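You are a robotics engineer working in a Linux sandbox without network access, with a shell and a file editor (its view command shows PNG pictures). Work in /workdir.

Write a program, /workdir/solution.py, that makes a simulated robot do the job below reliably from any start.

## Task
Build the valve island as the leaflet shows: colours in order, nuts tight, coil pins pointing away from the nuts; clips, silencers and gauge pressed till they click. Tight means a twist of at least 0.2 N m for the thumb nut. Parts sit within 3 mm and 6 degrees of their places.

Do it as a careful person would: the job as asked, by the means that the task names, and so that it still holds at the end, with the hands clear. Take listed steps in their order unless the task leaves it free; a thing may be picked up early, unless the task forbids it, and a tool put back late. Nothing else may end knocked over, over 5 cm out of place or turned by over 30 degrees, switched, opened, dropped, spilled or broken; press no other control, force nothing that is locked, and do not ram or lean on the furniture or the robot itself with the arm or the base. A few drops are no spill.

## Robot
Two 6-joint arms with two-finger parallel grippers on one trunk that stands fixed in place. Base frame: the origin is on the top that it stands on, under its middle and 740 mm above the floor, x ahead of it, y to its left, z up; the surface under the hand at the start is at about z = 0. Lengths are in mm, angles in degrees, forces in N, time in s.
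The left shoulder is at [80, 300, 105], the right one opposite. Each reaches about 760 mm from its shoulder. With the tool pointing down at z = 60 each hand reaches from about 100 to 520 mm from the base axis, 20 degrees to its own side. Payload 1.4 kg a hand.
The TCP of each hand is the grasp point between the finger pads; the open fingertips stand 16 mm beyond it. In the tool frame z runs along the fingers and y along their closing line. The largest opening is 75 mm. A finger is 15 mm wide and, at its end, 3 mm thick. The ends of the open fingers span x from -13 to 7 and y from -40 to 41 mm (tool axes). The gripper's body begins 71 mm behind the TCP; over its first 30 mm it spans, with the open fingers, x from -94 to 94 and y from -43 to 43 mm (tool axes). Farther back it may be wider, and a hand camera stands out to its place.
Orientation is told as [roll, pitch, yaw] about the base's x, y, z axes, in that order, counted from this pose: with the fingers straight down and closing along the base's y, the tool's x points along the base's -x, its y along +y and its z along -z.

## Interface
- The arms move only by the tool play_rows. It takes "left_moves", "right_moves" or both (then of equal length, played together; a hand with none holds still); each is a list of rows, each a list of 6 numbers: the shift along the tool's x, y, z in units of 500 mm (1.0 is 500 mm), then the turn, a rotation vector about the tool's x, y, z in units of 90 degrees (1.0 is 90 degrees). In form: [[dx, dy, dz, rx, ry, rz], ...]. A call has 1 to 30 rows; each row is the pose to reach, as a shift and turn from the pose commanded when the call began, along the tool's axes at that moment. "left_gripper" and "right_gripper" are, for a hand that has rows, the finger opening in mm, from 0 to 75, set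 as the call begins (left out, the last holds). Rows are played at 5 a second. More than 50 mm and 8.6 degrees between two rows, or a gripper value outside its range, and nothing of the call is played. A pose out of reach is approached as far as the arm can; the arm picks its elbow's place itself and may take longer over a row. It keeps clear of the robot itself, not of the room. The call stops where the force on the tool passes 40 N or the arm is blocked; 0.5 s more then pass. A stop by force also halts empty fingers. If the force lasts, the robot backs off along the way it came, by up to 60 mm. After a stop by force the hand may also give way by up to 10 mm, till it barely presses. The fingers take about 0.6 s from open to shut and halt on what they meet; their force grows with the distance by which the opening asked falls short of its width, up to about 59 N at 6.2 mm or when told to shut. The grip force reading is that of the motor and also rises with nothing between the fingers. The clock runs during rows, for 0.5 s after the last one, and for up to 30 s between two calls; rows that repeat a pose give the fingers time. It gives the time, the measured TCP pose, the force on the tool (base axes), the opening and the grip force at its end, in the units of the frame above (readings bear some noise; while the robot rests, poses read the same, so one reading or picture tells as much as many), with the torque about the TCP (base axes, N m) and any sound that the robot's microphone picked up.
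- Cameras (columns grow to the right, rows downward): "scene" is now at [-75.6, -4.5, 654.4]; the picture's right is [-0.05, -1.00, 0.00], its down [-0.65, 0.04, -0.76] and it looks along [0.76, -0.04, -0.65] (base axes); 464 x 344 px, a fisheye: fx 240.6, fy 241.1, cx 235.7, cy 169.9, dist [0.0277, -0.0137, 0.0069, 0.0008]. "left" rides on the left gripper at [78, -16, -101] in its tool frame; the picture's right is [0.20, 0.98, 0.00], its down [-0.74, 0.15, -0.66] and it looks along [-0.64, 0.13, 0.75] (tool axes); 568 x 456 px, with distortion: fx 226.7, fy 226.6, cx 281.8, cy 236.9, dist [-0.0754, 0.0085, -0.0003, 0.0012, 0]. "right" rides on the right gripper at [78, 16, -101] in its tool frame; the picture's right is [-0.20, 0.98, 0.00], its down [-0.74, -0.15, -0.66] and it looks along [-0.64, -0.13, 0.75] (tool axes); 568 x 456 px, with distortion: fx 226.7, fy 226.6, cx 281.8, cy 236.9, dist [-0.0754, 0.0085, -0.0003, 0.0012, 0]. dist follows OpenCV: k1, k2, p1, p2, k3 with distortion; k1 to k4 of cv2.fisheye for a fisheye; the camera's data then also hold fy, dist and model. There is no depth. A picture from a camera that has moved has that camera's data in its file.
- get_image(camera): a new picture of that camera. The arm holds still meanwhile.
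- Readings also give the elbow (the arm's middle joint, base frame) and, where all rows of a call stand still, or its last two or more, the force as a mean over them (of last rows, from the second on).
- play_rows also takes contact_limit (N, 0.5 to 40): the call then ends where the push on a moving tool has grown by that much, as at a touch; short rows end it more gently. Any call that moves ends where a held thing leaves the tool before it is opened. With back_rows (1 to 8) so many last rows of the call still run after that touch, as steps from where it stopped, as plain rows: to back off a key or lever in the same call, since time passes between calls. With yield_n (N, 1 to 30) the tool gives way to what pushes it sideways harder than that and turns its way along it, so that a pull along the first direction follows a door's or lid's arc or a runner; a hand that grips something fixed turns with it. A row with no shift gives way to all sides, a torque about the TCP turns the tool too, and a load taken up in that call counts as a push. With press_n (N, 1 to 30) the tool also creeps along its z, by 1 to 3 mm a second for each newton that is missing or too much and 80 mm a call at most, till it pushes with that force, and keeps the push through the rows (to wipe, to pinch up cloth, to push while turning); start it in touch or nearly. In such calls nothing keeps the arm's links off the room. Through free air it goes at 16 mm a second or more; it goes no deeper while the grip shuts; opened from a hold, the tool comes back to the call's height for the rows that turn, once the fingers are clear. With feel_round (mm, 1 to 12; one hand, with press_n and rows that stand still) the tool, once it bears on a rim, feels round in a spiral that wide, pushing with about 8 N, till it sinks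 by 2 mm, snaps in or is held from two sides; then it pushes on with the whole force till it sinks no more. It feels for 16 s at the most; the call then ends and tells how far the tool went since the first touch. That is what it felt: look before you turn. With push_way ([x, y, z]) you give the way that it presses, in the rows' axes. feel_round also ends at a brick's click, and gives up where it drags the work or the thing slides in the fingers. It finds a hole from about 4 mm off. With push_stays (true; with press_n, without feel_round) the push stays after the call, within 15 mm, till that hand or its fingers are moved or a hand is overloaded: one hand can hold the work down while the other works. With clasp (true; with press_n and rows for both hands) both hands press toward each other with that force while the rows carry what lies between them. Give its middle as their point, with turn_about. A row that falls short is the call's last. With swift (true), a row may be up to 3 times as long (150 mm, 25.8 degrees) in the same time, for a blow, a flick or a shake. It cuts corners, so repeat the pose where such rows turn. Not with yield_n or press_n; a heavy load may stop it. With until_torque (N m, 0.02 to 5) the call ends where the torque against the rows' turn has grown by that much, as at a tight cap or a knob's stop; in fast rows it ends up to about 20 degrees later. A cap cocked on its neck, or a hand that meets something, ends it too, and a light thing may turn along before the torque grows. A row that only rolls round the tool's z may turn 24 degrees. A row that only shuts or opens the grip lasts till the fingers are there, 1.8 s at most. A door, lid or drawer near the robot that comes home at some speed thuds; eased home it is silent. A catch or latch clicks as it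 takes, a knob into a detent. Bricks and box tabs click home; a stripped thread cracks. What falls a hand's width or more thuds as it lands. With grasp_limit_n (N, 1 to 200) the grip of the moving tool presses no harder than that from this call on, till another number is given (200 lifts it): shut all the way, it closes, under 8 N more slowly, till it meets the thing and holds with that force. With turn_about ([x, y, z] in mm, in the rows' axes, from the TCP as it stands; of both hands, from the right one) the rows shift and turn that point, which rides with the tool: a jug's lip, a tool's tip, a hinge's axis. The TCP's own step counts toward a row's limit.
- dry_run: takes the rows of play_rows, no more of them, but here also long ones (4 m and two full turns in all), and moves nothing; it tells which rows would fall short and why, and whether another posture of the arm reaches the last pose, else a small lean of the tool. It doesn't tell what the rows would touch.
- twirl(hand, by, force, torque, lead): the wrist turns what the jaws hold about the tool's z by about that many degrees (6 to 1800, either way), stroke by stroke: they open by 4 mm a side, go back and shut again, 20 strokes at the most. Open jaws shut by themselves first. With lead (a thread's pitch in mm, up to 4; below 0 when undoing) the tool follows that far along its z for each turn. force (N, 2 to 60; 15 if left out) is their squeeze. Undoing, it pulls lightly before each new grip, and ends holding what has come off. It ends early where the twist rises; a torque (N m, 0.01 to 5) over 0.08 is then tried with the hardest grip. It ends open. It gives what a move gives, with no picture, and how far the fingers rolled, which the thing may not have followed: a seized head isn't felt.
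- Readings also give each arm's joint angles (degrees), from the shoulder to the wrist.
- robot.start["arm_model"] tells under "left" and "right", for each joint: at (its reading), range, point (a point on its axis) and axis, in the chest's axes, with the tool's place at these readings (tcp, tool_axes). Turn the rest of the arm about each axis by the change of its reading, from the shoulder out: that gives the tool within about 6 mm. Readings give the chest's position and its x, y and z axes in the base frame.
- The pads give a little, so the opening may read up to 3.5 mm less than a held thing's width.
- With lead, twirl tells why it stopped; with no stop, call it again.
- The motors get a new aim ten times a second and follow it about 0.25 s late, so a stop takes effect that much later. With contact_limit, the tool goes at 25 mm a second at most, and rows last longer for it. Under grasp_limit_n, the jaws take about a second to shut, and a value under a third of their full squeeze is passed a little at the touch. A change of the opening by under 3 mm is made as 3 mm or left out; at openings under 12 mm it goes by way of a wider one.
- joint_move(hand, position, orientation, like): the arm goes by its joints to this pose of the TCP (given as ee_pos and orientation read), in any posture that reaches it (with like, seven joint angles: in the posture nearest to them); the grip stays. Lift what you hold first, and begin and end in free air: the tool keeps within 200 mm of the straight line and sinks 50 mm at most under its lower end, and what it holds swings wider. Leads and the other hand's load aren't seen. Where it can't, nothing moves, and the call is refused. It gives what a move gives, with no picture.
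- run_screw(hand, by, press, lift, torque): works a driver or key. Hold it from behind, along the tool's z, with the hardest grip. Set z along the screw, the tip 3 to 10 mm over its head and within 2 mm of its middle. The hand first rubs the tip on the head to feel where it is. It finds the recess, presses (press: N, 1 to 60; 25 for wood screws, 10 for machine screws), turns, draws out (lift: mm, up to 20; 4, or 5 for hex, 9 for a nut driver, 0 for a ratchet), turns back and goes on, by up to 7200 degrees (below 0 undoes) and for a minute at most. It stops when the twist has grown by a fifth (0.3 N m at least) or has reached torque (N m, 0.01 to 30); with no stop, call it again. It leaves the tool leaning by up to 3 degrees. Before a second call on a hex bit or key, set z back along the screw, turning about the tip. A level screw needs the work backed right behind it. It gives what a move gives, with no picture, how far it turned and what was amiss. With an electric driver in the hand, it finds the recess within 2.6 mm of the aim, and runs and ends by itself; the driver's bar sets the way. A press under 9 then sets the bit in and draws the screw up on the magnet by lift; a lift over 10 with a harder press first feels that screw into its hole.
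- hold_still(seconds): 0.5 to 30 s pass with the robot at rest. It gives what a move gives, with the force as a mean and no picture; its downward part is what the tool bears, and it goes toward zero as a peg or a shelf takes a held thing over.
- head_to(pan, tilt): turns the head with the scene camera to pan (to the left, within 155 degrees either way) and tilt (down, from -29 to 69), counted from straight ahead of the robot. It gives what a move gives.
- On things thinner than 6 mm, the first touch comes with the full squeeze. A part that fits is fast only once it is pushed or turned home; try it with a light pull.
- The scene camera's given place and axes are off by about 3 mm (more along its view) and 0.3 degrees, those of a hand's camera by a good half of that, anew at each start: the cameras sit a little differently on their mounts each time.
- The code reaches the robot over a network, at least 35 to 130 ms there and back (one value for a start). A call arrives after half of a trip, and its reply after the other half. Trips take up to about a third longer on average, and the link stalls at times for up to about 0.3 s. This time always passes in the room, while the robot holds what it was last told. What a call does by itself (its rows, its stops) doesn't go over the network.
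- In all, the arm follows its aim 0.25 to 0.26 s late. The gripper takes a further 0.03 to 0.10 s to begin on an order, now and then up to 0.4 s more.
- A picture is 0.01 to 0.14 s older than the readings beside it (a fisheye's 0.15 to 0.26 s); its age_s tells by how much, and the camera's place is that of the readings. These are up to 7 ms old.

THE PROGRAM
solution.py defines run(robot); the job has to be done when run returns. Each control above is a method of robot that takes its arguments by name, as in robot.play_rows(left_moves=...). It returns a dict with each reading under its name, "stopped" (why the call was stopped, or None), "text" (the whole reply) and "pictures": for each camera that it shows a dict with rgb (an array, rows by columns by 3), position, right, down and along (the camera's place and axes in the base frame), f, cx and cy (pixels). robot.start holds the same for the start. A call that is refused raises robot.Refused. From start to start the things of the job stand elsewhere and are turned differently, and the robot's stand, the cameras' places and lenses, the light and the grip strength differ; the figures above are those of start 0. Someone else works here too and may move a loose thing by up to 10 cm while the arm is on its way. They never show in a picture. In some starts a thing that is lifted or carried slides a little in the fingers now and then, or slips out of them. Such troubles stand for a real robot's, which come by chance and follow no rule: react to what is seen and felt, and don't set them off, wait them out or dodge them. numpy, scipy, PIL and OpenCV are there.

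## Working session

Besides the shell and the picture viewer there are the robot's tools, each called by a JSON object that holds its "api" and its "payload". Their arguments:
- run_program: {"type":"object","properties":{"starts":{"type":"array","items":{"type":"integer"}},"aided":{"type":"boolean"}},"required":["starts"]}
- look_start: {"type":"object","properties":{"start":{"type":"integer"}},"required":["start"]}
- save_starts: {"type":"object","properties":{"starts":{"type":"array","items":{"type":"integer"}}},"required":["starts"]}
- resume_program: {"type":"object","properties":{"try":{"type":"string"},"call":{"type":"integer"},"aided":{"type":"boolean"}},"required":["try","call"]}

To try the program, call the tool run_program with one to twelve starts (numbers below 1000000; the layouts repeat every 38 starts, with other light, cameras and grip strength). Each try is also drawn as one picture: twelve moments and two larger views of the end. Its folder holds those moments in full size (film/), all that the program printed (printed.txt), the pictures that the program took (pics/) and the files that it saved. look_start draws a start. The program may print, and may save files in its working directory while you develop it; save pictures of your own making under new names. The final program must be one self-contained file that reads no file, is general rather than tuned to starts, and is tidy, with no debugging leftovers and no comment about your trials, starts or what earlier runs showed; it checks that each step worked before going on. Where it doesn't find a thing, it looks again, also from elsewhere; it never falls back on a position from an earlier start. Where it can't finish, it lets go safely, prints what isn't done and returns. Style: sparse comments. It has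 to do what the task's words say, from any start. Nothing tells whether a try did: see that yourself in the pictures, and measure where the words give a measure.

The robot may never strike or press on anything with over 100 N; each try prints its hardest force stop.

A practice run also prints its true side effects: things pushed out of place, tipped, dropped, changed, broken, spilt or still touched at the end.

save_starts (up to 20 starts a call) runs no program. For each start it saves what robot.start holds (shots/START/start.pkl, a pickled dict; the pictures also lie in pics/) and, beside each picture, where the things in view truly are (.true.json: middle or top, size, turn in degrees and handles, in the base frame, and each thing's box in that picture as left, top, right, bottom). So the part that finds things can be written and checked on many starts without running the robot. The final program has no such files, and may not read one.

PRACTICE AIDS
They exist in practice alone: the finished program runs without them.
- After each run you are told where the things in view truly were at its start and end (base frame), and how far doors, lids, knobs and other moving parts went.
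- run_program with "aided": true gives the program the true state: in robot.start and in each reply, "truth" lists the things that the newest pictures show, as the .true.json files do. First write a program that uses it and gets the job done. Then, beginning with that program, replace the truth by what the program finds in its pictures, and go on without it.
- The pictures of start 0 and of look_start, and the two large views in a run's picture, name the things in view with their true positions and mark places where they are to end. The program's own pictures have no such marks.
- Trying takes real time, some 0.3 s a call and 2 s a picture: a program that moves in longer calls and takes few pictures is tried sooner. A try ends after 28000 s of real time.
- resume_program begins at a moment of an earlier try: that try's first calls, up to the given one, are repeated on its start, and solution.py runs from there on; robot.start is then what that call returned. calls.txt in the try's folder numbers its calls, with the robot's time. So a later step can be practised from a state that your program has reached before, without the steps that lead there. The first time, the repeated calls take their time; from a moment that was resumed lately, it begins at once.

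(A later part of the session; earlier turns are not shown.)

View /workdir/v/a.png

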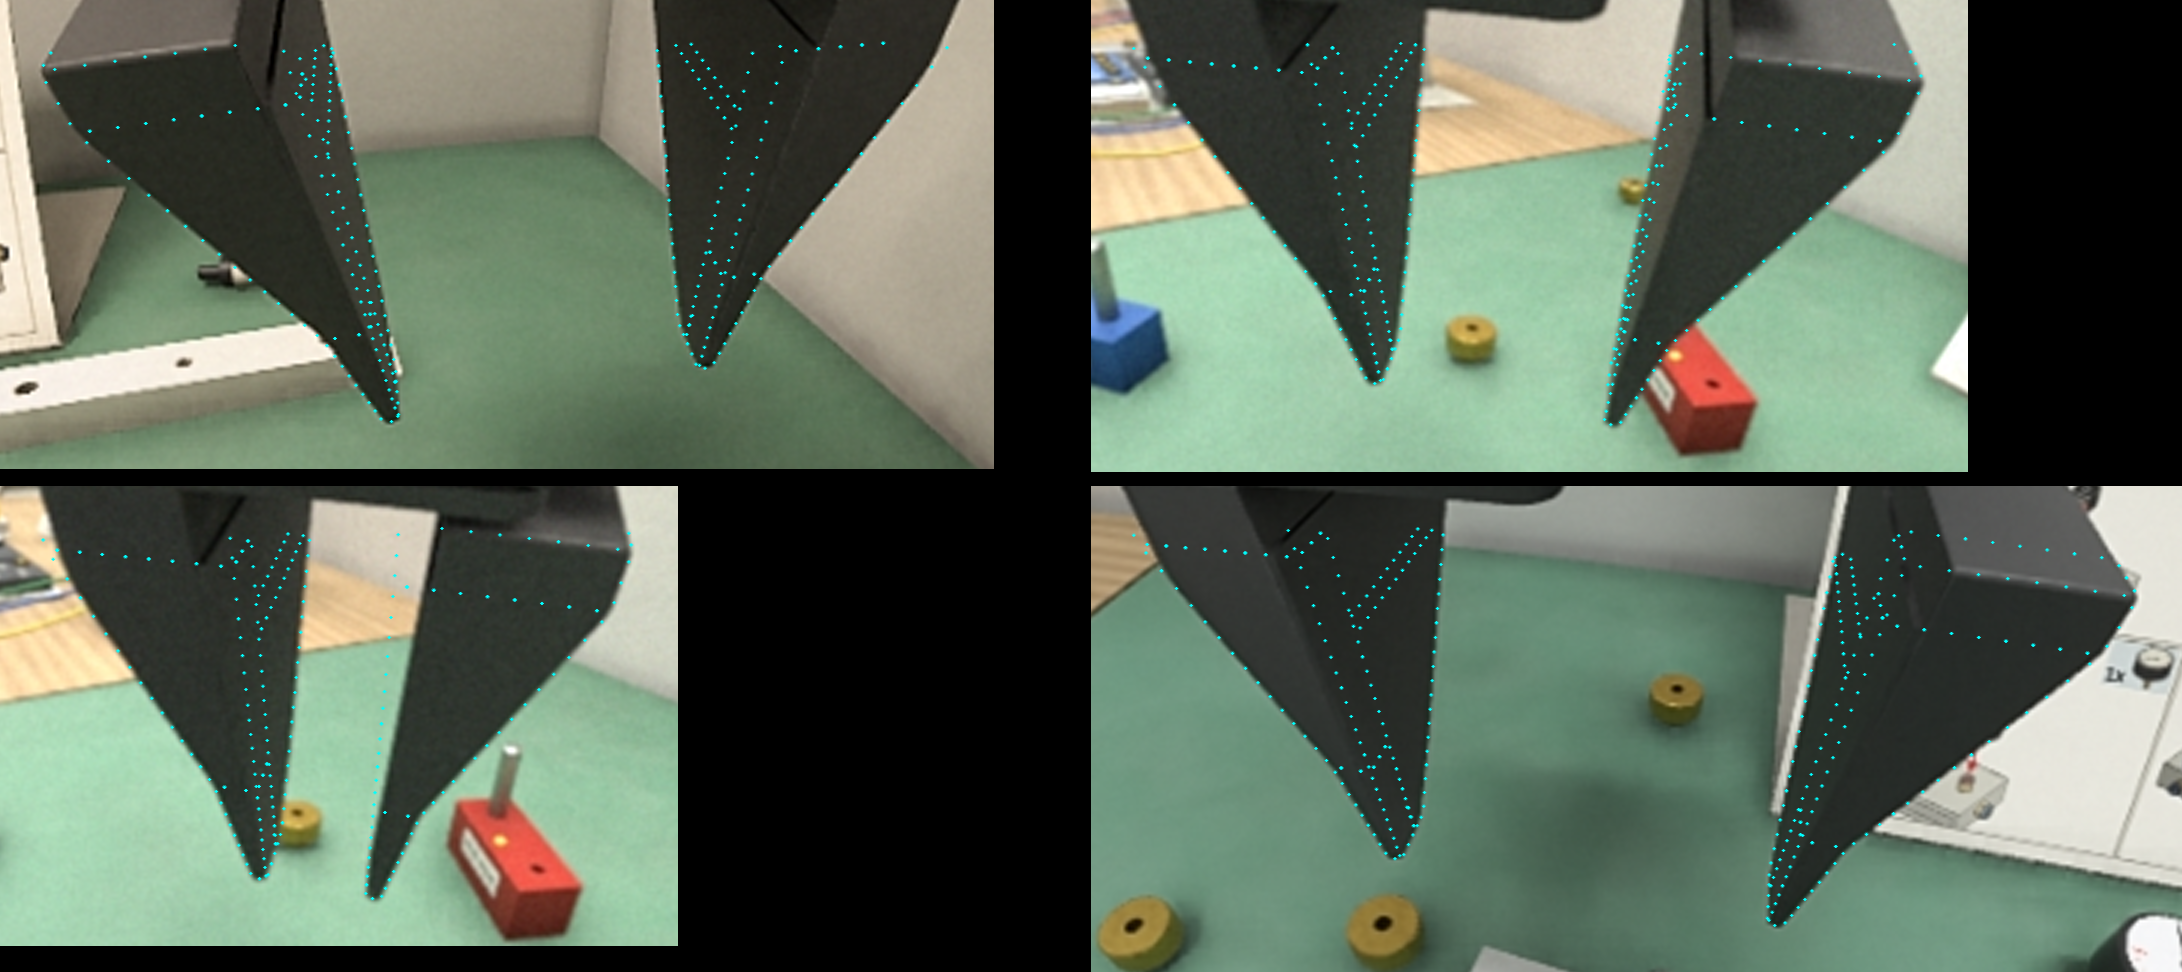

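```bash
cd /workdir; ls -la . src runs | head -100; wc -l src/* *.py
```

```text
.:
total 112
drwxr-xr-x  8 agent agent 4096 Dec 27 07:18 .
drwxr-xr-x 22 root  root  4096 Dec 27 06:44 ..
-rw-r--r--  1 agent agent 1207 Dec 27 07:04 an1.py
-rw-r--r--  1 agent agent 1095 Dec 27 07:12 an2.py
-rw-r--r--  1 agent agent 1932 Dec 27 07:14 an3.py
-rw-r--r--  1 agent agent 2842 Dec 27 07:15 an4.py
-rw-r--r--  1 agent agent 1785 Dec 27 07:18 an5.py
-rw-r--r--  1 agent agent 3364 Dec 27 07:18 an6.py
-rw-r--r--  1 agent agent 1107 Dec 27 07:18 an7.py
-rw-r--r--  1 agent agent 1589 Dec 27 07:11 cam0.py
-rw-r--r--  1 agent agent 4411 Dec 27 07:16 dev.py
-rw-r--r--  1 agent agent  741 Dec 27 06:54 e1.py
-rw-r--r--  1 agent agent 1115 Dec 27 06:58 e2.py
-rw-r--r--  1 agent agent 1667 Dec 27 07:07 e3.py
-rw-r--r--  1 agent agent  694 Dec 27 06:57 kin_chk.py
-rw-r--r--  1 agent agent 3932 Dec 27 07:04 lib0.py
-rw-r--r--  1 agent agent 2681 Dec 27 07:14 man.pkl
-rw-r--r--  1 agent agent 1882 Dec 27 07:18 man_cams.pkl
drwxr-xr-x  2 agent agent 4096 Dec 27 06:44 pics
drwxr-xr-x  6 agent agent 4096 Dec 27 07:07 runs
drwxr-xr-x 40 agent agent 4096 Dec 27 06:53 shots
-rw-r--r--  1 agent agent 5599 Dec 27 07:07 solution.py
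drwxr-xr-x  2 agent agent 4096 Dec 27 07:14 src
drwxr-xr-x  3 agent agent 4096 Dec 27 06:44 start0
-rw-r--r--  1 agent agent 1516 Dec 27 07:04 tools.py
drwxr-xr-x  2 agent agent 4096 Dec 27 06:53 v

runs:
total 24
drwxr-xr-x 6 agent agent 4096 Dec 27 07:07 .
drwxr-xr-x 8 agent agent 4096 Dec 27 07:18 ..
drwxr-xr-x 3 agent agent 4096 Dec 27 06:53 003_start2
drwxr-xr-x 4 agent agent 4096 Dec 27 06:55 004_start2
drwxr-xr-x 4 agent agent 4096 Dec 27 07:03 005_start2
drwxr-xr-x 4 agent agent 4096 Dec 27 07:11 006_start2

src:
total 28
drwxr-xr-x 2 agent agent 4096 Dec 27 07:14 .
drwxr-xr-x 8 agent agent 4096 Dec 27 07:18 ..
-rw-r--r-- 1 agent agent 1679 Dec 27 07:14 a_geom.py
-rw-r--r-- 1 agent agent 6392 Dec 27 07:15 b_shape.py
-rw-r--r-- 1 agent agent 8019 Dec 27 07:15 d_view.py
   85 src/a_geom.py
  124 src/b_shape.py
  153 src/d_view.py
   28 an1.py
   20 an2.py
   31 an3.py
   39 an4.py
   34 an5.py
   40 an6.py
   12 an7.py
   28 cam0.py
   69 dev.py
   15 e1.py
   20 e2.py
   32 e3.py
   16 kin_chk.py
   70 lib0.py
  102 solution.py
   26 tools.py
  944 total
```

```bash
cd /workdir; cat src/a_geom.py src/b_shape.py src/d_view.py
```

```text
"""Builds the valve island: valves, thumb nuts, coils, clips, silencers, gauge."""
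import itertools

import cv2
import numpy as np
from scipy.optimize import linear_sum_assignment
from scipy.spatial.transform import Rotation

# ---------------------------------------------------------------- frames (mm, degrees)

EX, EY, EZ = np.eye(3)
norm = np.linalg.norm


def turn(vector):
    out = np.eye(4)
    out[:3, :3] = cv2.Rodrigues(np.radians(np.asarray(vector, float)))[0]
    return out


def turn_of(T):
    return Rotation.from_matrix(T[:3, :3]).as_rotvec(degrees=True)


def rx(a):
    return turn([a, 0, 0])


def ry(a):
    return turn([0, a, 0])


def rz(a):
    return turn([0, 0, a])


def shift(x, y=None, z=0.0):
    out = np.eye(4)
    out[:3, 3] = x if y is None else (x, y, z)
    return out


def inv(T):
    out = np.eye(4)
    out[:3, :3] = T[:3, :3].T
    out[:3, 3] = -T[:3, :3].T @ T[:3, 3]
    return out


def apply(T, points):
    return np.asarray(points, float) @ T[:3, :3].T + T[:3, 3]


def nudge(T, step):
    """T moved by a shift and a turn along its own axes."""
    return T @ shift(step[:3]) @ turn(step[3:])


def gap(A, B):
    """The step that takes A to B, along A's axes."""
    D = inv(A) @ B
    return np.r_[D[:3, 3], turn_of(D)]


def unit(v):
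    return v / (norm(v, axis=-1, keepdims=True) + 1e-12)


def wrap(a):
    return (a + 180.0) % 360.0 - 180.0


def bearing(v):
    return np.degrees(np.arctan2(v[1], v[0]))


def angle(u, v):
    return np.degrees(np.arccos(np.clip(unit(u) @ unit(v), -1, 1)))


def swing(u, v):
    """The smallest turn that takes direction u to v."""
    return turn(unit(np.cross(u, v)) * angle(u, v))


# ---------------------------------------------------------------- solids

MAT, STEEL, DARK, RED, BLUE, GREEN, YELLOW, BRASS, WHITE, MIRROR, HOLE = range(11)
PAINT = np.array([(110, 160, 125), (195, 195, 190), (45, 45, 45), (195, 50, 45), (45, 100, 190), (30, 120, 62),
                  (225, 175, 25), (165, 130, 45), (225, 222, 212), (125, 140, 125), (15, 15, 15)], float)
FACES = [(0, 2, 6, 4), (1, 5, 7, 3), (0, 4, 5, 1), (2, 3, 7, 6), (0, 1, 3, 2), (4, 6, 7, 5)]


def block(corners, paint, side=None, lines=True):
    return dict(corners=np.array(corners, float), paint=paint, side=paint if side is None else side, lines=lines)


def box(x, y, z, paint, side=None, lines=True):
    return block(list(itertools.product(x, y, z)), paint, side, lines)


def rod(foot, length, radius, paint, axis=EZ, lines=True):
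    return dict(foot=np.array(foot, float), length=length, radius=radius, axis=np.array(axis, float), paint=paint,
                lines=lines)


class Shape:
    """Blocks and rods; very thin ones stand for labels and holes."""

    def __init__(self, solids, spacing=2.5):
        self.spacing = spacing
        self.blocks = [s for s in solids if 'corners' in s]
        self.rods = [s for s in solids if 'foot' in s]
        rims = [self._block_edges(s) for s in self.blocks] + [self._rod_edges(s) for s in self.rods]
        self.rims = np.concatenate([r for r, s in zip(rims, self.blocks + self.rods) if s['lines']] or rims)
        spots = np.concatenate(rims)[:, 0]
        self.low, self.high = spots.min(0), spots.max(0)
        self.middle = (self.low + self.high) / 2
        self.radius = norm(spots - self.middle, axis=1).max()

    def _steps(self, length, least=1):
        n = max(least, int(length / self.spacing + 0.437))
        return (np.arange(n) + 0.5) / n

    def _block_edges(self, s):
        c = s['corners']
        normals = unit(np.array([np.cross(c[f[2]] - c[f[0]], c[f[3]] - c[f[1]]) for f in FACES]))
        centres = c[np.array(FACES)].mean(1)
        normals *= np.sign(((centres - c.mean(0)) * normals).sum(1))[:, None]
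        s['normals'], s['offsets'] = normals, (centres * normals).sum(1)
        depth = s['offsets'] - normals @ c.mean(0)
        flat = [k for k in range(6) if depth[k] < 0.2]
        outer = max(flat, key=lambda k: s['offsets'][k] if k > 1 else k) if flat else None
        out = []
        for i, j in itertools.combinations(range(6), 2):
            ends = sorted(set(FACES[i]) & set(FACES[j]))
            if len(ends) == 2 and (outer is None or outer in (i, j)):
                a, b = c[ends]
                pair = normals[[i, j]] if outer is None else normals[[outer, outer]]
                out += [(a + t * (b - a), unit(b - a), *pair) for t in self._steps(norm(b - a))]
        return np.array(out)

    def _rod_edges(self, s):
        w = s['axis']
        u = unit(np.cross(w, [0.3, 0.5, 0.7]))
        a = 2 * np.pi * self._steps(2 * np.pi * s['radius'], 12)[:, None]
        out, along = np.cos(a) * u + np.sin(a) * np.cross(w, u), np.cos(a) * np.cross(w, u) - np.sin(a) * u
        up, ring = np.tile(w, (len(a), 1)), s['foot'] + s['radius'] * out
        if s['length'] < 0.4:
            return np.stack([ring + s['length'] * w, along, up, up], 1)
        return np.concatenate([np.stack([ring + s['length'] * w, along, up, out], 1),
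                               np.stack([ring, along, -up, out], 1)])

    def outline(self, eye):
        """Points and tangents of all edges and rod contours, and which of them face the eye."""
        r = self.rims
        facing = (np.einsum('nkj,nj->nk', r[:, 2:], unit(eye - r[:, 0])) > 0.05).any(1)
        points, tangents, shown = [r[:, 0]], [r[:, 1]], [facing]
        for s in self.rods:
            if s['lines'] and s['length'] >= 2:
                w, d = s['axis'], eye - s['foot']
                d = d - (d @ w) * w
                k = min(s['radius'] / (norm(d) + 1e-9), 1.0)
                line = s['foot'] + s['length'] * self._steps(s['length'])[:, None] * w
                for side in (-1, 1):
                    points.append(line + s['radius'] * (k * unit(d) + side * np.sqrt(1 - k * k) * np.cross(w, unit(d))))
                    tangents.append(np.tile(w, (len(line), 1)))
                    shown.append(np.full(len(line), k < 0.5))
        return np.concatenate(points), np.concatenate(tangents), np.concatenate(shown)

    def cast(self, eye, rays):
        """Distance along each unit ray to the first solid, and the paint there."""
        depth, paint = np.full(len(rays), np.inf), np.zeros(len(rays), int)
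        to = self.middle - eye
        close = np.flatnonzero(to @ to - np.maximum(rays @ to, 0) ** 2 < (self.radius + 1) ** 2)
        if not len(close):
            return depth, paint
        rays, best, colour = rays[close], depth[close], paint[close]
        for s in self.blocks:
            slope = rays @ s['normals'].T + 1e-12
            t = (s['offsets'] - s['normals'] @ eye) / slope
            entry = np.where(slope < 0, t, -np.inf)
            near = entry.max(1)
            hit = (near < np.where(slope > 0, t, np.inf).min(1)) & (near > 0) & (near < best)
            best[hit], colour[hit] = near[hit], np.where(entry[hit].argmax(1) == 1, s['paint'], s['side'])
        for s in self.rods:
            o = eye - s['foot']
            oz, dz = o @ s['axis'], rays @ s['axis'] + 1e-12
            a, b = 1 - dz * dz + 1e-12, rays @ o - oz * dz
            square = b * b - a * (o @ o - oz * oz - s['radius'] ** 2)
            root = np.sqrt(np.maximum(square, 0))
            t0, t1 = -oz / dz, (s['length'] - oz) / dz
            near = np.maximum((-b - root) / a, np.minimum(t0, t1))
            hit = (square > 0) & (near < np.minimum((-b + root) / a, np.maximum(t0, t1))) & (near > 0) & (near < best)
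            best[hit], colour[hit] = near[hit], s['paint']
        depth[close], paint[close] = best, colour
        return depth, paint


def cast(bodies, eye, rays):
    """First hit among (shape, pose) pairs: distance, paint and index of the body."""
    depth, paint, index = np.full(len(rays), np.inf), np.zeros(len(rays), int), np.full(len(rays), -1)
    for k, (shape, pose) in enumerate(bodies):
        d, p = shape.cast(apply(inv(pose), eye), rays @ pose[:3, :3])
        hit = d < depth
        depth[hit], paint[hit], index[hit] = d[hit], p[hit], k
    return depth, paint, index


# ---------------------------------------------------------------- pictures


class View:
    """A picture, its lens and the camera's pose."""

    def __init__(self, picture):
        self.rgb = np.asarray(picture['rgb'], np.float32)
        self.size = np.array(self.rgb.shape[1::-1])
        self.focus = np.array([picture['f'], picture.get('fy', picture['f'])], float)
        self.centre = np.array([picture['cx'], picture['cy']], float)
        self.dist = np.r_[np.asarray(picture.get('dist', []), float), np.zeros(5)]
        self.fisheye = picture.get('model') == 'fisheye'
        u, _, vt = np.linalg.svd(np.array([picture['right'], picture['down'], picture['along']], float).T)
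        self.pose = shift(picture['position'])
        self.pose[:3, :3] = u @ vt
        self.blind = np.zeros(self.rgb.shape[:2], np.uint8)

    def lens(self, local):
        d = self.dist
        if self.fisheye:
            r = norm(local[..., :2], axis=-1) + 1e-9
            t = np.arctan2(r, local[..., 2])
            flat = local[..., :2] * (t * np.polyval([d[3], d[2], d[1], d[0], 1], t * t) / r)[..., None]
        else:
            x, y = np.moveaxis(local[..., :2] / np.maximum(local[..., 2:], 1.0), -1, 0)
            r2 = x * x + y * y
            k = np.polyval([d[4], d[1], d[0], 1], r2)
            flat = np.stack([x * k + 2 * d[2] * x * y + d[3] * (r2 + 2 * x * x),
                             y * k + d[2] * (r2 + 2 * y * y) + 2 * d[3] * x * y], -1)
        return np.clip(flat * self.focus + self.centre, -9e3, 9e3)

    def pixels(self, points):
        return self.lens(apply(inv(self.pose), points))

    def rays(self, pixels):
        K = np.array([[self.focus[0], 0, self.centre[0]], [0, self.focus[1], self.centre[1]], [0, 0, 1]])
        pixels = np.asarray(pixels, float).reshape(-1, 1, 2)
        if self.fisheye:
            flat = cv2.fisheye.undistortPoints(pixels, K, self.dist[:4])
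        else:
            flat = cv2.undistortPointsIter(pixels, K, self.dist[:5], None, None, (3, 20, 1e-4))
        return unit(np.c_[flat[:, 0], np.ones(len(flat))]) @ self.pose[:3, :3].T

    def at_height(self, pixels, z):
        rays, eye = self.rays(pixels), self.pose[:3, 3]
        return eye + rays * ((z - eye[2]) / np.minimum(rays[:, 2], -0.05))[:, None]

    def inside(self, pixels, border=3):
        ok = ((pixels >= border) & (pixels <= self.size - 1 - border)).all(-1)
        return ok & (nearest(self.blind, pixels) == 0)


def nearest(image, pixels):
    p = np.rint(pixels).astype(int)
    return image[np.clip(p[..., 1], 0, image.shape[0] - 1), np.clip(p[..., 0], 0, image.shape[1] - 1)]


def sample(image, pixels):
    grid = pixels.reshape(-1, pixels.shape[-2], 2).astype(np.float32)
    out = cv2.remap(image, grid, None, cv2.INTER_LINEAR, borderMode=cv2.BORDER_REPLICATE)
    return out.reshape(pixels.shape[:-1] + image.shape[2:])


def tone(rgb):
    """Colour as brightness (played down) and two ratios, which shade leaves alone."""
    v = np.log(rgb + 18.0)
    return np.stack([0.55 * v.mean(-1), v[..., 0] - v[..., 1], v[..., 2] - v[..., 1]], -1)


class Edges:
    """The edges of a shape that a view shows, with the change of colour expected across them."""

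    def __init__(self, view, shape, pose, others=()):
        eye = view.pose[:3, 3]
        points, tangents, shown = shape.outline(apply(inv(pose), eye))
        world = apply(pose, points)
        pixels = view.pixels(world)
        ids = np.flatnonzero(shown & view.inside(pixels))
        world, pixels, tangents = world[ids], pixels[ids], tangents[ids] @ pose[:3, :3].T
        along = view.pixels(world + 0.1 * tangents) - pixels
        reach = norm(world - eye, axis=1)
        rays = (world - eye) / reach[:, None]
        aside = unit(np.cross(rays, tangents))
        normals = unit(along[:, ::-1] * [-1, 1])
        aside *= np.sign(((view.pixels(world + 0.1 * aside) - pixels) * normals).sum(1))[:, None]
        step = 1.3 / view.focus[0] * aside
        depth, paint, body = cast([(shape, pose), *others], eye, unit(np.concatenate([rays, rays - step, rays + step])))
        depth, paint, body = depth.reshape(3, -1), paint.reshape(3, -1), body.reshape(3, -1)
        hidden = (depth[0] < reach - 1.0) | ((body[1:] > 0) & (depth[1:] < reach - 4)).any(0)
        keep = ~hidden & (body[1:] == 0).any(0) & (norm(np.cross(rays, tangents), axis=1) > 0.25)
        self.ids, self.points, self.pixels, self.normals = ids[keep], points[ids[keep]], pixels[keep], normals[keep]
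        self.paint, self.body = paint[1:, keep], body[1:, keep]
        change = tone(PAINT[self.paint[1]]) - tone(PAINT[self.paint[0]])
        change[(self.paint == HOLE).any(0), 1:] = 0
        self.sure = (self.paint != MIRROR).all(0) & (norm(change, axis=1) > 0.15)
        self.change = unit(change)
        self.weight = np.where(self.sure, 1.0, 0.4) * np.clip(norm(along[keep], axis=1) * 10 * shape.spacing / 3, 0.1, 1)

    def profile(self, view, pixels, reach):
        """Edge strength, and plain contrast, at half-pixel steps along each normal."""
        steps = np.arange(-reach - 1, reach + 1.1, 0.5)
        line = pixels[:, None] + steps[None, :, None] * self.normals[:, None]
        side = self.normals[:, None, ::-1] * [-1, 1]
        colours = sum(sample(view.rgb, line + k * side) for k in (-0.8, 0, 0.8)) / 3
        tones = tone(colours)
        change = tones[:, 4:] - tones[:, :-4]
        size = norm(change, axis=2)
        agree = np.einsum('nsk,nk->ns', change, self.change) / (size + 1e-9)
        size *= np.where(self.sure[:, None], np.clip(0.35 + agree, 0.0, 1), 1)
        return steps[2:-2], size, norm(colours[:, 3:-1] - colours[:, 1:-3], axis=2)

    def match(self, view, pixels, reach):
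        """Offset of the best picture edge from each point, and how much it is to be trusted."""
        steps, size, contrast = self.profile(view, pixels, reach)
        inner = contrast[:, 1:-1]
        peak = (inner >= contrast[:, :-2]) & (inner > contrast[:, 2:])
        strength = size[:, 1:-1] / (size[:, 1:-1] + 0.12) * (size[:, 1:-1] > 0.035)
        k = (peak * strength * np.exp(-0.5 * (steps[1:-1] / (0.8 * reach)) ** 2)).argmax(1)
        rows = np.arange(len(k))
        a, b, c = contrast[rows, k], contrast[rows, k + 1], contrast[rows, k + 2]
        offset = steps[k + 1] + 0.25 * (a - c) / np.minimum(a - 2 * b + c, -1e-6) * peak[rows, k]
        return offset, peak[rows, k] * strength[rows, k]


class Fit:
    """A shape's pose refined on a view's edges. spread: 6 deviations of the guess, along its own axes."""

    def __init__(self, view, shape, guess, spread, others=(), reaches=(6, 4, 3, 2, 2), start=None):
        self.pose, self.score, self.count = (guess if start is None else start), 0.0, 0
        spread = np.asarray(spread, float)
        prior = np.diag(1 / spread ** 2) if spread.ndim == 1 else np.linalg.inv(spread)
        self.info = prior
        for reach in reaches:
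            edges = Edges(view, shape, self.pose, others)
            self.count = len(edges.ids)
            if self.count < 8:
                self.score = 0.0
                return
            offset, trust = edges.match(view, edges.pixels, reach)
            J = np.stack([((view.pixels(apply(nudge(self.pose, 0.01 * e), edges.points)) - edges.pixels)
                           * edges.normals).sum(1) * 100 for e in np.eye(6)], 1)
            step, drift = np.zeros(6), gap(guess, self.pose)
            for width in np.linspace(reach, max(reach / 3, 0.8), 5):
                w = edges.weight * trust / (1 + ((offset - J @ step) / width) ** 2) ** 2 / (0.35 * reach) ** 2
                self.info = J.T @ (w[:, None] * J) + prior
                step = np.linalg.solve(self.info, J.T @ (w * offset) - prior @ drift)
            self.pose = nudge(self.pose, step)
            good = np.minimum(trust * 2, 1) * np.exp(-0.5 * ((offset - J @ step) / 0.8) ** 2)
            self.score = float(good @ edges.weight / edges.weight.sum())
            self.edges, self.good = edges, good
```

```bash
cd /workdir; cat lib0.py dev.py tools.py
```

```text
import numpy as np, cv2, time, pickle, os
from scipy.spatial.transform import Rotation as Rot
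R0 = np.diag([-1., 1., -1.])
def rot_of(o): return Rot.from_euler('xyz', o, degrees=True).as_matrix() @ R0
def ori_of(R): return Rot.from_matrix(R @ R0).as_euler('xyz', degrees=True)
def Rx(a): c,s=np.cos(np.radians(a)),np.sin(np.radians(a)); return np.array([[1,0,0],[0,c,-s],[0,s,c]])
def Ry(a): c,s=np.cos(np.radians(a)),np.sin(np.radians(a)); return np.array([[c,0,s],[0,1,0],[-s,0,c]])
def Rz(a): c,s=np.cos(np.radians(a)),np.sin(np.radians(a)); return np.array([[c,-s,0],[s,c,0],[0,0,1]])
BASE={'left':np.array([60.,300,105]),'right':np.array([60.,-300,105])}
TOOL=np.array([44.,0,166.3])
def canon(h,q):
    s=1 if h=='left' else -1
    return np.array([-s*q[0],q[1],q[3],q[4],s*(q[5]-90),s*q[6]])
def fk(h,a):
    H=Rz(a[0]); P=Ry(a[1]+a[2]+a[3]-180)
    R=H@P@Rx(a[4])@Rz(a[5])@R0
    w=BASE[h]+H@(np.array([20.,0,0])+Ry(a[1])@[0,0,264.]+Ry(a[1]+a[2])@[-60.,0,245]+P@[0,0,-74.])
    return w+R@TOOL,R
def ik(h,p,R):
    w=np.asarray(p,float)-R@TOOL-BASE[h]
    hd=np.degrees(np.arctan2(w[1],w[0]))
    pitch,j5,j6=Rot.from_matrix(Rz(-hd)@R@R0).as_euler('YXZ',degrees=True)
    v=np.array([np.hypot(w[0],w[1])-20,0,w[2]])+Ry(pitch)@[0,0,74.]
    L1,L2=264.,np.hypot(60,245); d=np.hypot(v[0],v[2])
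    c=(d*d-L1*L1-L2*L2)/(2*L1*L2)
    if abs(c)>1: return None
    e=np.arccos(c)
    q2=np.degrees(np.arctan2(v[0],v[2])-np.arctan2(L2*np.sin(e),L1+L2*np.cos(e)))
    q3=np.degrees(e+np.arctan2(60,245))
    return np.array([hd,q2,q3,pitch+180-q2-q3,j5,j6])
def ok(a): return a is not None and -88<a[1]<118 and 15<a[2]<175 and abs(a[3])<88 and abs(a[4])<88 and abs(a[5])<118
class X:
    def __init__(s, robot):
        s.r = robot; s.last = dict(robot.start); s.log=[]; s.cmd={}
    def note(s, out, tag=''):
        s.last.update({k:v for k,v in out.items()})
        o=dict(out); o.pop('text',None)
        s.log.append((tag,dict(s.last) if tag.startswith('pic') else o,dict(s.cmd)))
        return out
    def pose(s, h): return np.array(s.last[h+'_ee_pos'], float), rot_of(s.last[h+'_orientation'])
    def jm(s,h,p,o):
        out=s.r.joint_move(hand=h,position=list(map(float,p)),orientation=list(map(float,o)))
        s.cmd[h]=(np.array(p,float),rot_of(o)); s.note(out,'jm')
        print('jm', h, p, o, '->', out[h+'_ee_pos'], out[h+'_orientation'], out[h+'_force'], out['stopped'], 't', out['time'])
        return out
    def rows(s, h, p, R, step=40., astep=7., hold=0):
        p0, Rc = s.cmd[h]
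        d = Rc.T @ (np.array(p, float)-p0); w = Rot.from_matrix(Rc.T @ R).as_rotvec(degrees=True)
        n = int(max(1, np.ceil(np.linalg.norm(d)/step), np.ceil(np.linalg.norm(w)/astep)))
        n = min(n,30-hold)
        rows = [[float(v) for v in list(d*k/n/500)+list(w*k/n/90)] for k in range(1, n+1)]
        return rows + [rows[-1]]*hold
    def goR(s, h, p, R, grip=None, step=40., hold=0, quiet=False, tag='go', **kw):
        if not ok(ik(h,p,R)): print('UNREACH',h,p,ori_of(R),ik(h,p,R)); return None
        a = {h+'_moves': s.rows(h, p, R, step, hold=hold)}
        if grip is not None: a[h+'_gripper'] = grip
        out = s.r.play_rows(**a, **kw)
        s.cmd[h]=(np.array(p,float),R); s.note(out, tag)
        if not quiet or out['stopped']: print('go', h, np.round(p,1), np.round(ori_of(R),1), '->', out[h+'_ee_pos'], out[h+'_orientation'], out[h+'_force'], out[h+'_width'], out['stopped'], 't', out['time'], [k for k in out if 'reach' in k])
        return out
    def go(s,h,p,o,*a,**k): return s.goR(h,p,rot_of(o),*a,**k)
    def pic(s, c, tag=''):
        return s.note(s.r.get_image(camera=c), 'pic '+tag)
    def dump(s): pickle.dump(s.log, open('log.pkl','wb'))
def jac(h,a):
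    p,R=fk(h,a); J=np.zeros((6,6))
    for i in range(6):
        b=a.copy(); b[i]+=0.01; p2,R2=fk(h,b)
        J[:3,i]=(p2-p)/1000/np.radians(.01); J[3:,i]=Rot.from_matrix(R2@R.T).as_rotvec()/np.radians(.01)
    return J
import glob, sys
from tools import *
for f in sorted(glob.glob('/workdir/src/[a-y]_*.py')): exec(compile(open(f).read(),f,'exec'))
np.set_printoptions(precision=2,suppress=True,linewidth=200)
def draw(view,items,k=3,margin=15,flip=True,crop=True,rgb=None):
    """items: (shape,pose,others) or Fit"""
    im=up(np.clip(view.rgb if rgb is None else rgb,0,255).astype(np.uint8),k); allp=[]
    for it in items:
        if isinstance(it,Fit):
            if not hasattr(it,'edges'): continue
            px=view.pixels(apply(it.pose,it.edges.points)); g=it.good
        else:
            e=Edges(view,*it); px=e.pixels; g=np.ones(len(px))*.7
        allp.append(px)
        for p,q in zip(px,g): cv2.circle(im,tuple(np.rint(((p+.5)*k-.5)*4).astype(int)),4,(0,255,255) if q>.5 else (255,0,255),-1,cv2.LINE_AA,2)
    if crop and allp and len(np.concatenate(allp)):
        p=np.concatenate(allp); a=np.maximum(p.min(0)-margin,0)*k; b=(p.max(0)+margin)*k
        im=im[int(a[1]):int(b[1]),int(a[0]):int(b[0])]
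    return np.ascontiguousarray(im[::-1,::-1] if flip and not view.fisheye else im)
def bundle(make,par,views,poses,spread,fixed=(),reaches=(6,5,4,3,3,2,2,2),others=None,sig=3.):
    """fit shape parameters and one pose per view"""
    names=[k for k in par if k not in fixed]; par=dict(par); p0=dict(par); poses=list(poses); guess=list(poses); n=len(names)
    for reach in reaches:
        sh=make(par); shs=[make({**par,k:par[k]+1e-3}) for k in names]
        rows=[]
        for i,v in enumerate(views):
            ot=others[i] if others else ()
            poses[i]=Fit(v,sh,guess[i],spread,ot,(reach,),start=poses[i]).pose
            e=Edges(v,sh,poses[i],ot); off,tr=e.match(v,e.pixels,reach); eye=apply(inv(poses[i]),v.pose[:3,3])
            J=np.zeros((len(off),n+6*len(views)))
            for j,s in enumerate(shs):
                pts=s.outline(eye)[0]
                if len(pts)==len(sh.outline(eye)[0]): J[:,j]=((v.pixels(apply(poses[i],pts[e.ids]))-e.pixels)*e.normals).sum(1)*1e3
            for j,d in enumerate(np.eye(6)): J[:,n+6*i+j]=((v.pixels(apply(nudge(poses[i],.01*d),e.points))-e.pixels)*e.normals).sum(1)*100
            rows.append((J,off,tr*e.weight))
        J,off,w0=[np.concatenate(x) for x in zip(*rows)]
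        J[np.abs(J).max(1)>60]=0
        pr=np.r_[np.full(n,1/sig**2),np.tile(1/np.array(spread,float)**2,len(views))]
        dr=np.r_[[par[k]-p0[k] for k in names],np.concatenate([gap(g,p) for g,p in zip(guess,poses)])]
        st=np.zeros(J.shape[1])
        for width in np.linspace(reach,max(reach/3,.7),6):
            w=w0/(1+((off-J@st)/width)**2)**2/.25
            H=J.T@(w[:,None]*J)+np.diag(pr); st=np.linalg.solve(H,J.T@(w*off)-pr*dr)
        for j,k in enumerate(names): par[k]+=st[j]
        poses=[nudge(p,st[n+6*i:n+6*i+6]) for i,p in enumerate(poses)]
    sd=np.sqrt(np.diag(np.linalg.inv(H)))
    print('  '.join(f'{k}={par[k]:.2f}({sd[j]:.2f})' for j,k in enumerate(names)),'| med',np.median(np.abs(off-J@st)[w0>.3]).round(2))
    return par,poses
def gba(items,par,sig,reaches=(6,5,4,3,3,2,2,2),show=True):
    """items: list of (view, fn(par)->(shape,pose), names of parameters that matter, keep(points)->mask)"""
    names=list(par); par=dict(par); p0=dict(par)
    for reach in reaches:
        rows=[]
        for v,fn,use,keep in items:
            sh,T=fn(par); e=Edges(v,sh,T); off,tr=e.match(v,e.pixels,reach); J=np.zeros((len(off),len(names)))
            n0=len(sh.outline(np.ones(3))[0])
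            for k in use:
                s2,T2=fn({**par,k:par[k]+1e-3}); pts=s2.outline(apply(inv(T2),v.pose[:3,3]))[0]
                if len(pts)==n0: J[:,names.index(k)]=((v.pixels(apply(T2,pts[e.ids]))-e.pixels)*e.normals).sum(1)*1e3
            rows.append((J,off,tr*e.weight*(keep(e) if keep else 1)))
        J,off,w0=[np.concatenate(x) for x in zip(*rows)]
        pr=np.array([1/sig(k)**2 for k in names]); dr=np.array([par[k]-p0[k] for k in names]); st=np.zeros(len(names))
        for width in np.linspace(reach,max(reach/3,.7),6):
            w=w0/(1+((off-J@st)/width)**2)**2/.25
            H=J.T@(w[:,None]*J)+np.diag(pr); st=np.linalg.solve(H,J.T@(w*off)-pr*dr)
        for j,k in enumerate(names): par[k]+=st[j]
    sd=np.sqrt(np.diag(np.linalg.inv(H)))
    if show: print('  '.join(f'{k}={par[k]:.2f}({sd[j]:.2f})' for j,k in enumerate(names) if k[0]!='_'),'| med',np.median(np.abs(off-J@st)[w0>.3]).round(2))
    return par
import pickle, json, numpy as np, cv2
def load(n): return pickle.load(open(f'/workdir/shots/{n}/start.pkl','rb'))
def save(name,img): cv2.imwrite(f'/workdir/v/{name}.png',cv2.cvtColor(img,cv2.COLOR_RGB2BGR))
def up(img,k): return cv2.resize(img,None,fx=k,fy=k,interpolation=cv2.INTER_CUBIC)
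def grid(ims,n):
    h=max(i.shape[0] for i in ims); w=max(i.shape[1] for i in ims)
    R=(len(ims)+n-1)//n
    o=np.zeros((R*h,n*w,3),np.uint8)
    for k,i in enumerate(ims): o[(k//n)*h:(k//n)*h+i.shape[0],(k%n)*w:(k%n)*w+i.shape[1]]=i
    return o
def plot(series,w=600,h=300,title='',line=False):
    im=np.full((h,w,3),255,np.uint8)
    xs=np.concatenate([np.asarray(s[0],float) for s in series]); ys=np.concatenate([np.asarray(s[1],float) for s in series])
    x0,x1,y0,y1=xs.min(),xs.max()+1e-9,ys.min(),ys.max()+1e-9
    f=lambda x,y:(int(45+(x-x0)/(x1-x0)*(w-55)),int(h-20-(y-y0)/(y1-y0)*(h-40)))
    for t in np.linspace(0,1,5):
        x=x0+t*(x1-x0); y=y0+t*(y1-y0)
        cv2.line(im,f(x,y0),f(x,y1),(225,)*3); cv2.line(im,f(x0,y),f(x1,y),(225,)*3)
        cv2.putText(im,'%.3g'%x,(f(x,y0)[0]-20,h-5),0,.35,(0,0,0)); cv2.putText(im,'%.3g'%y,(2,f(x0,y)[1]),0,.35,(0,0,0))
    cols=[(200,0,0),(0,0,220),(0,150,0),(200,120,0),(150,0,150),(0,150,150)]
    for k,s in enumerate(series):
        pts=[f(x,y) for x,y in zip(s[0],s[1])]
        for p in pts: cv2.circle(im,p,2,cols[k%6],-1)
        if line: cv2.polylines(im,[np.array(pts)],False,cols[k%6])
    cv2.putText(im,title,(50,12),0,.45,(0,0,0))
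    return im
```

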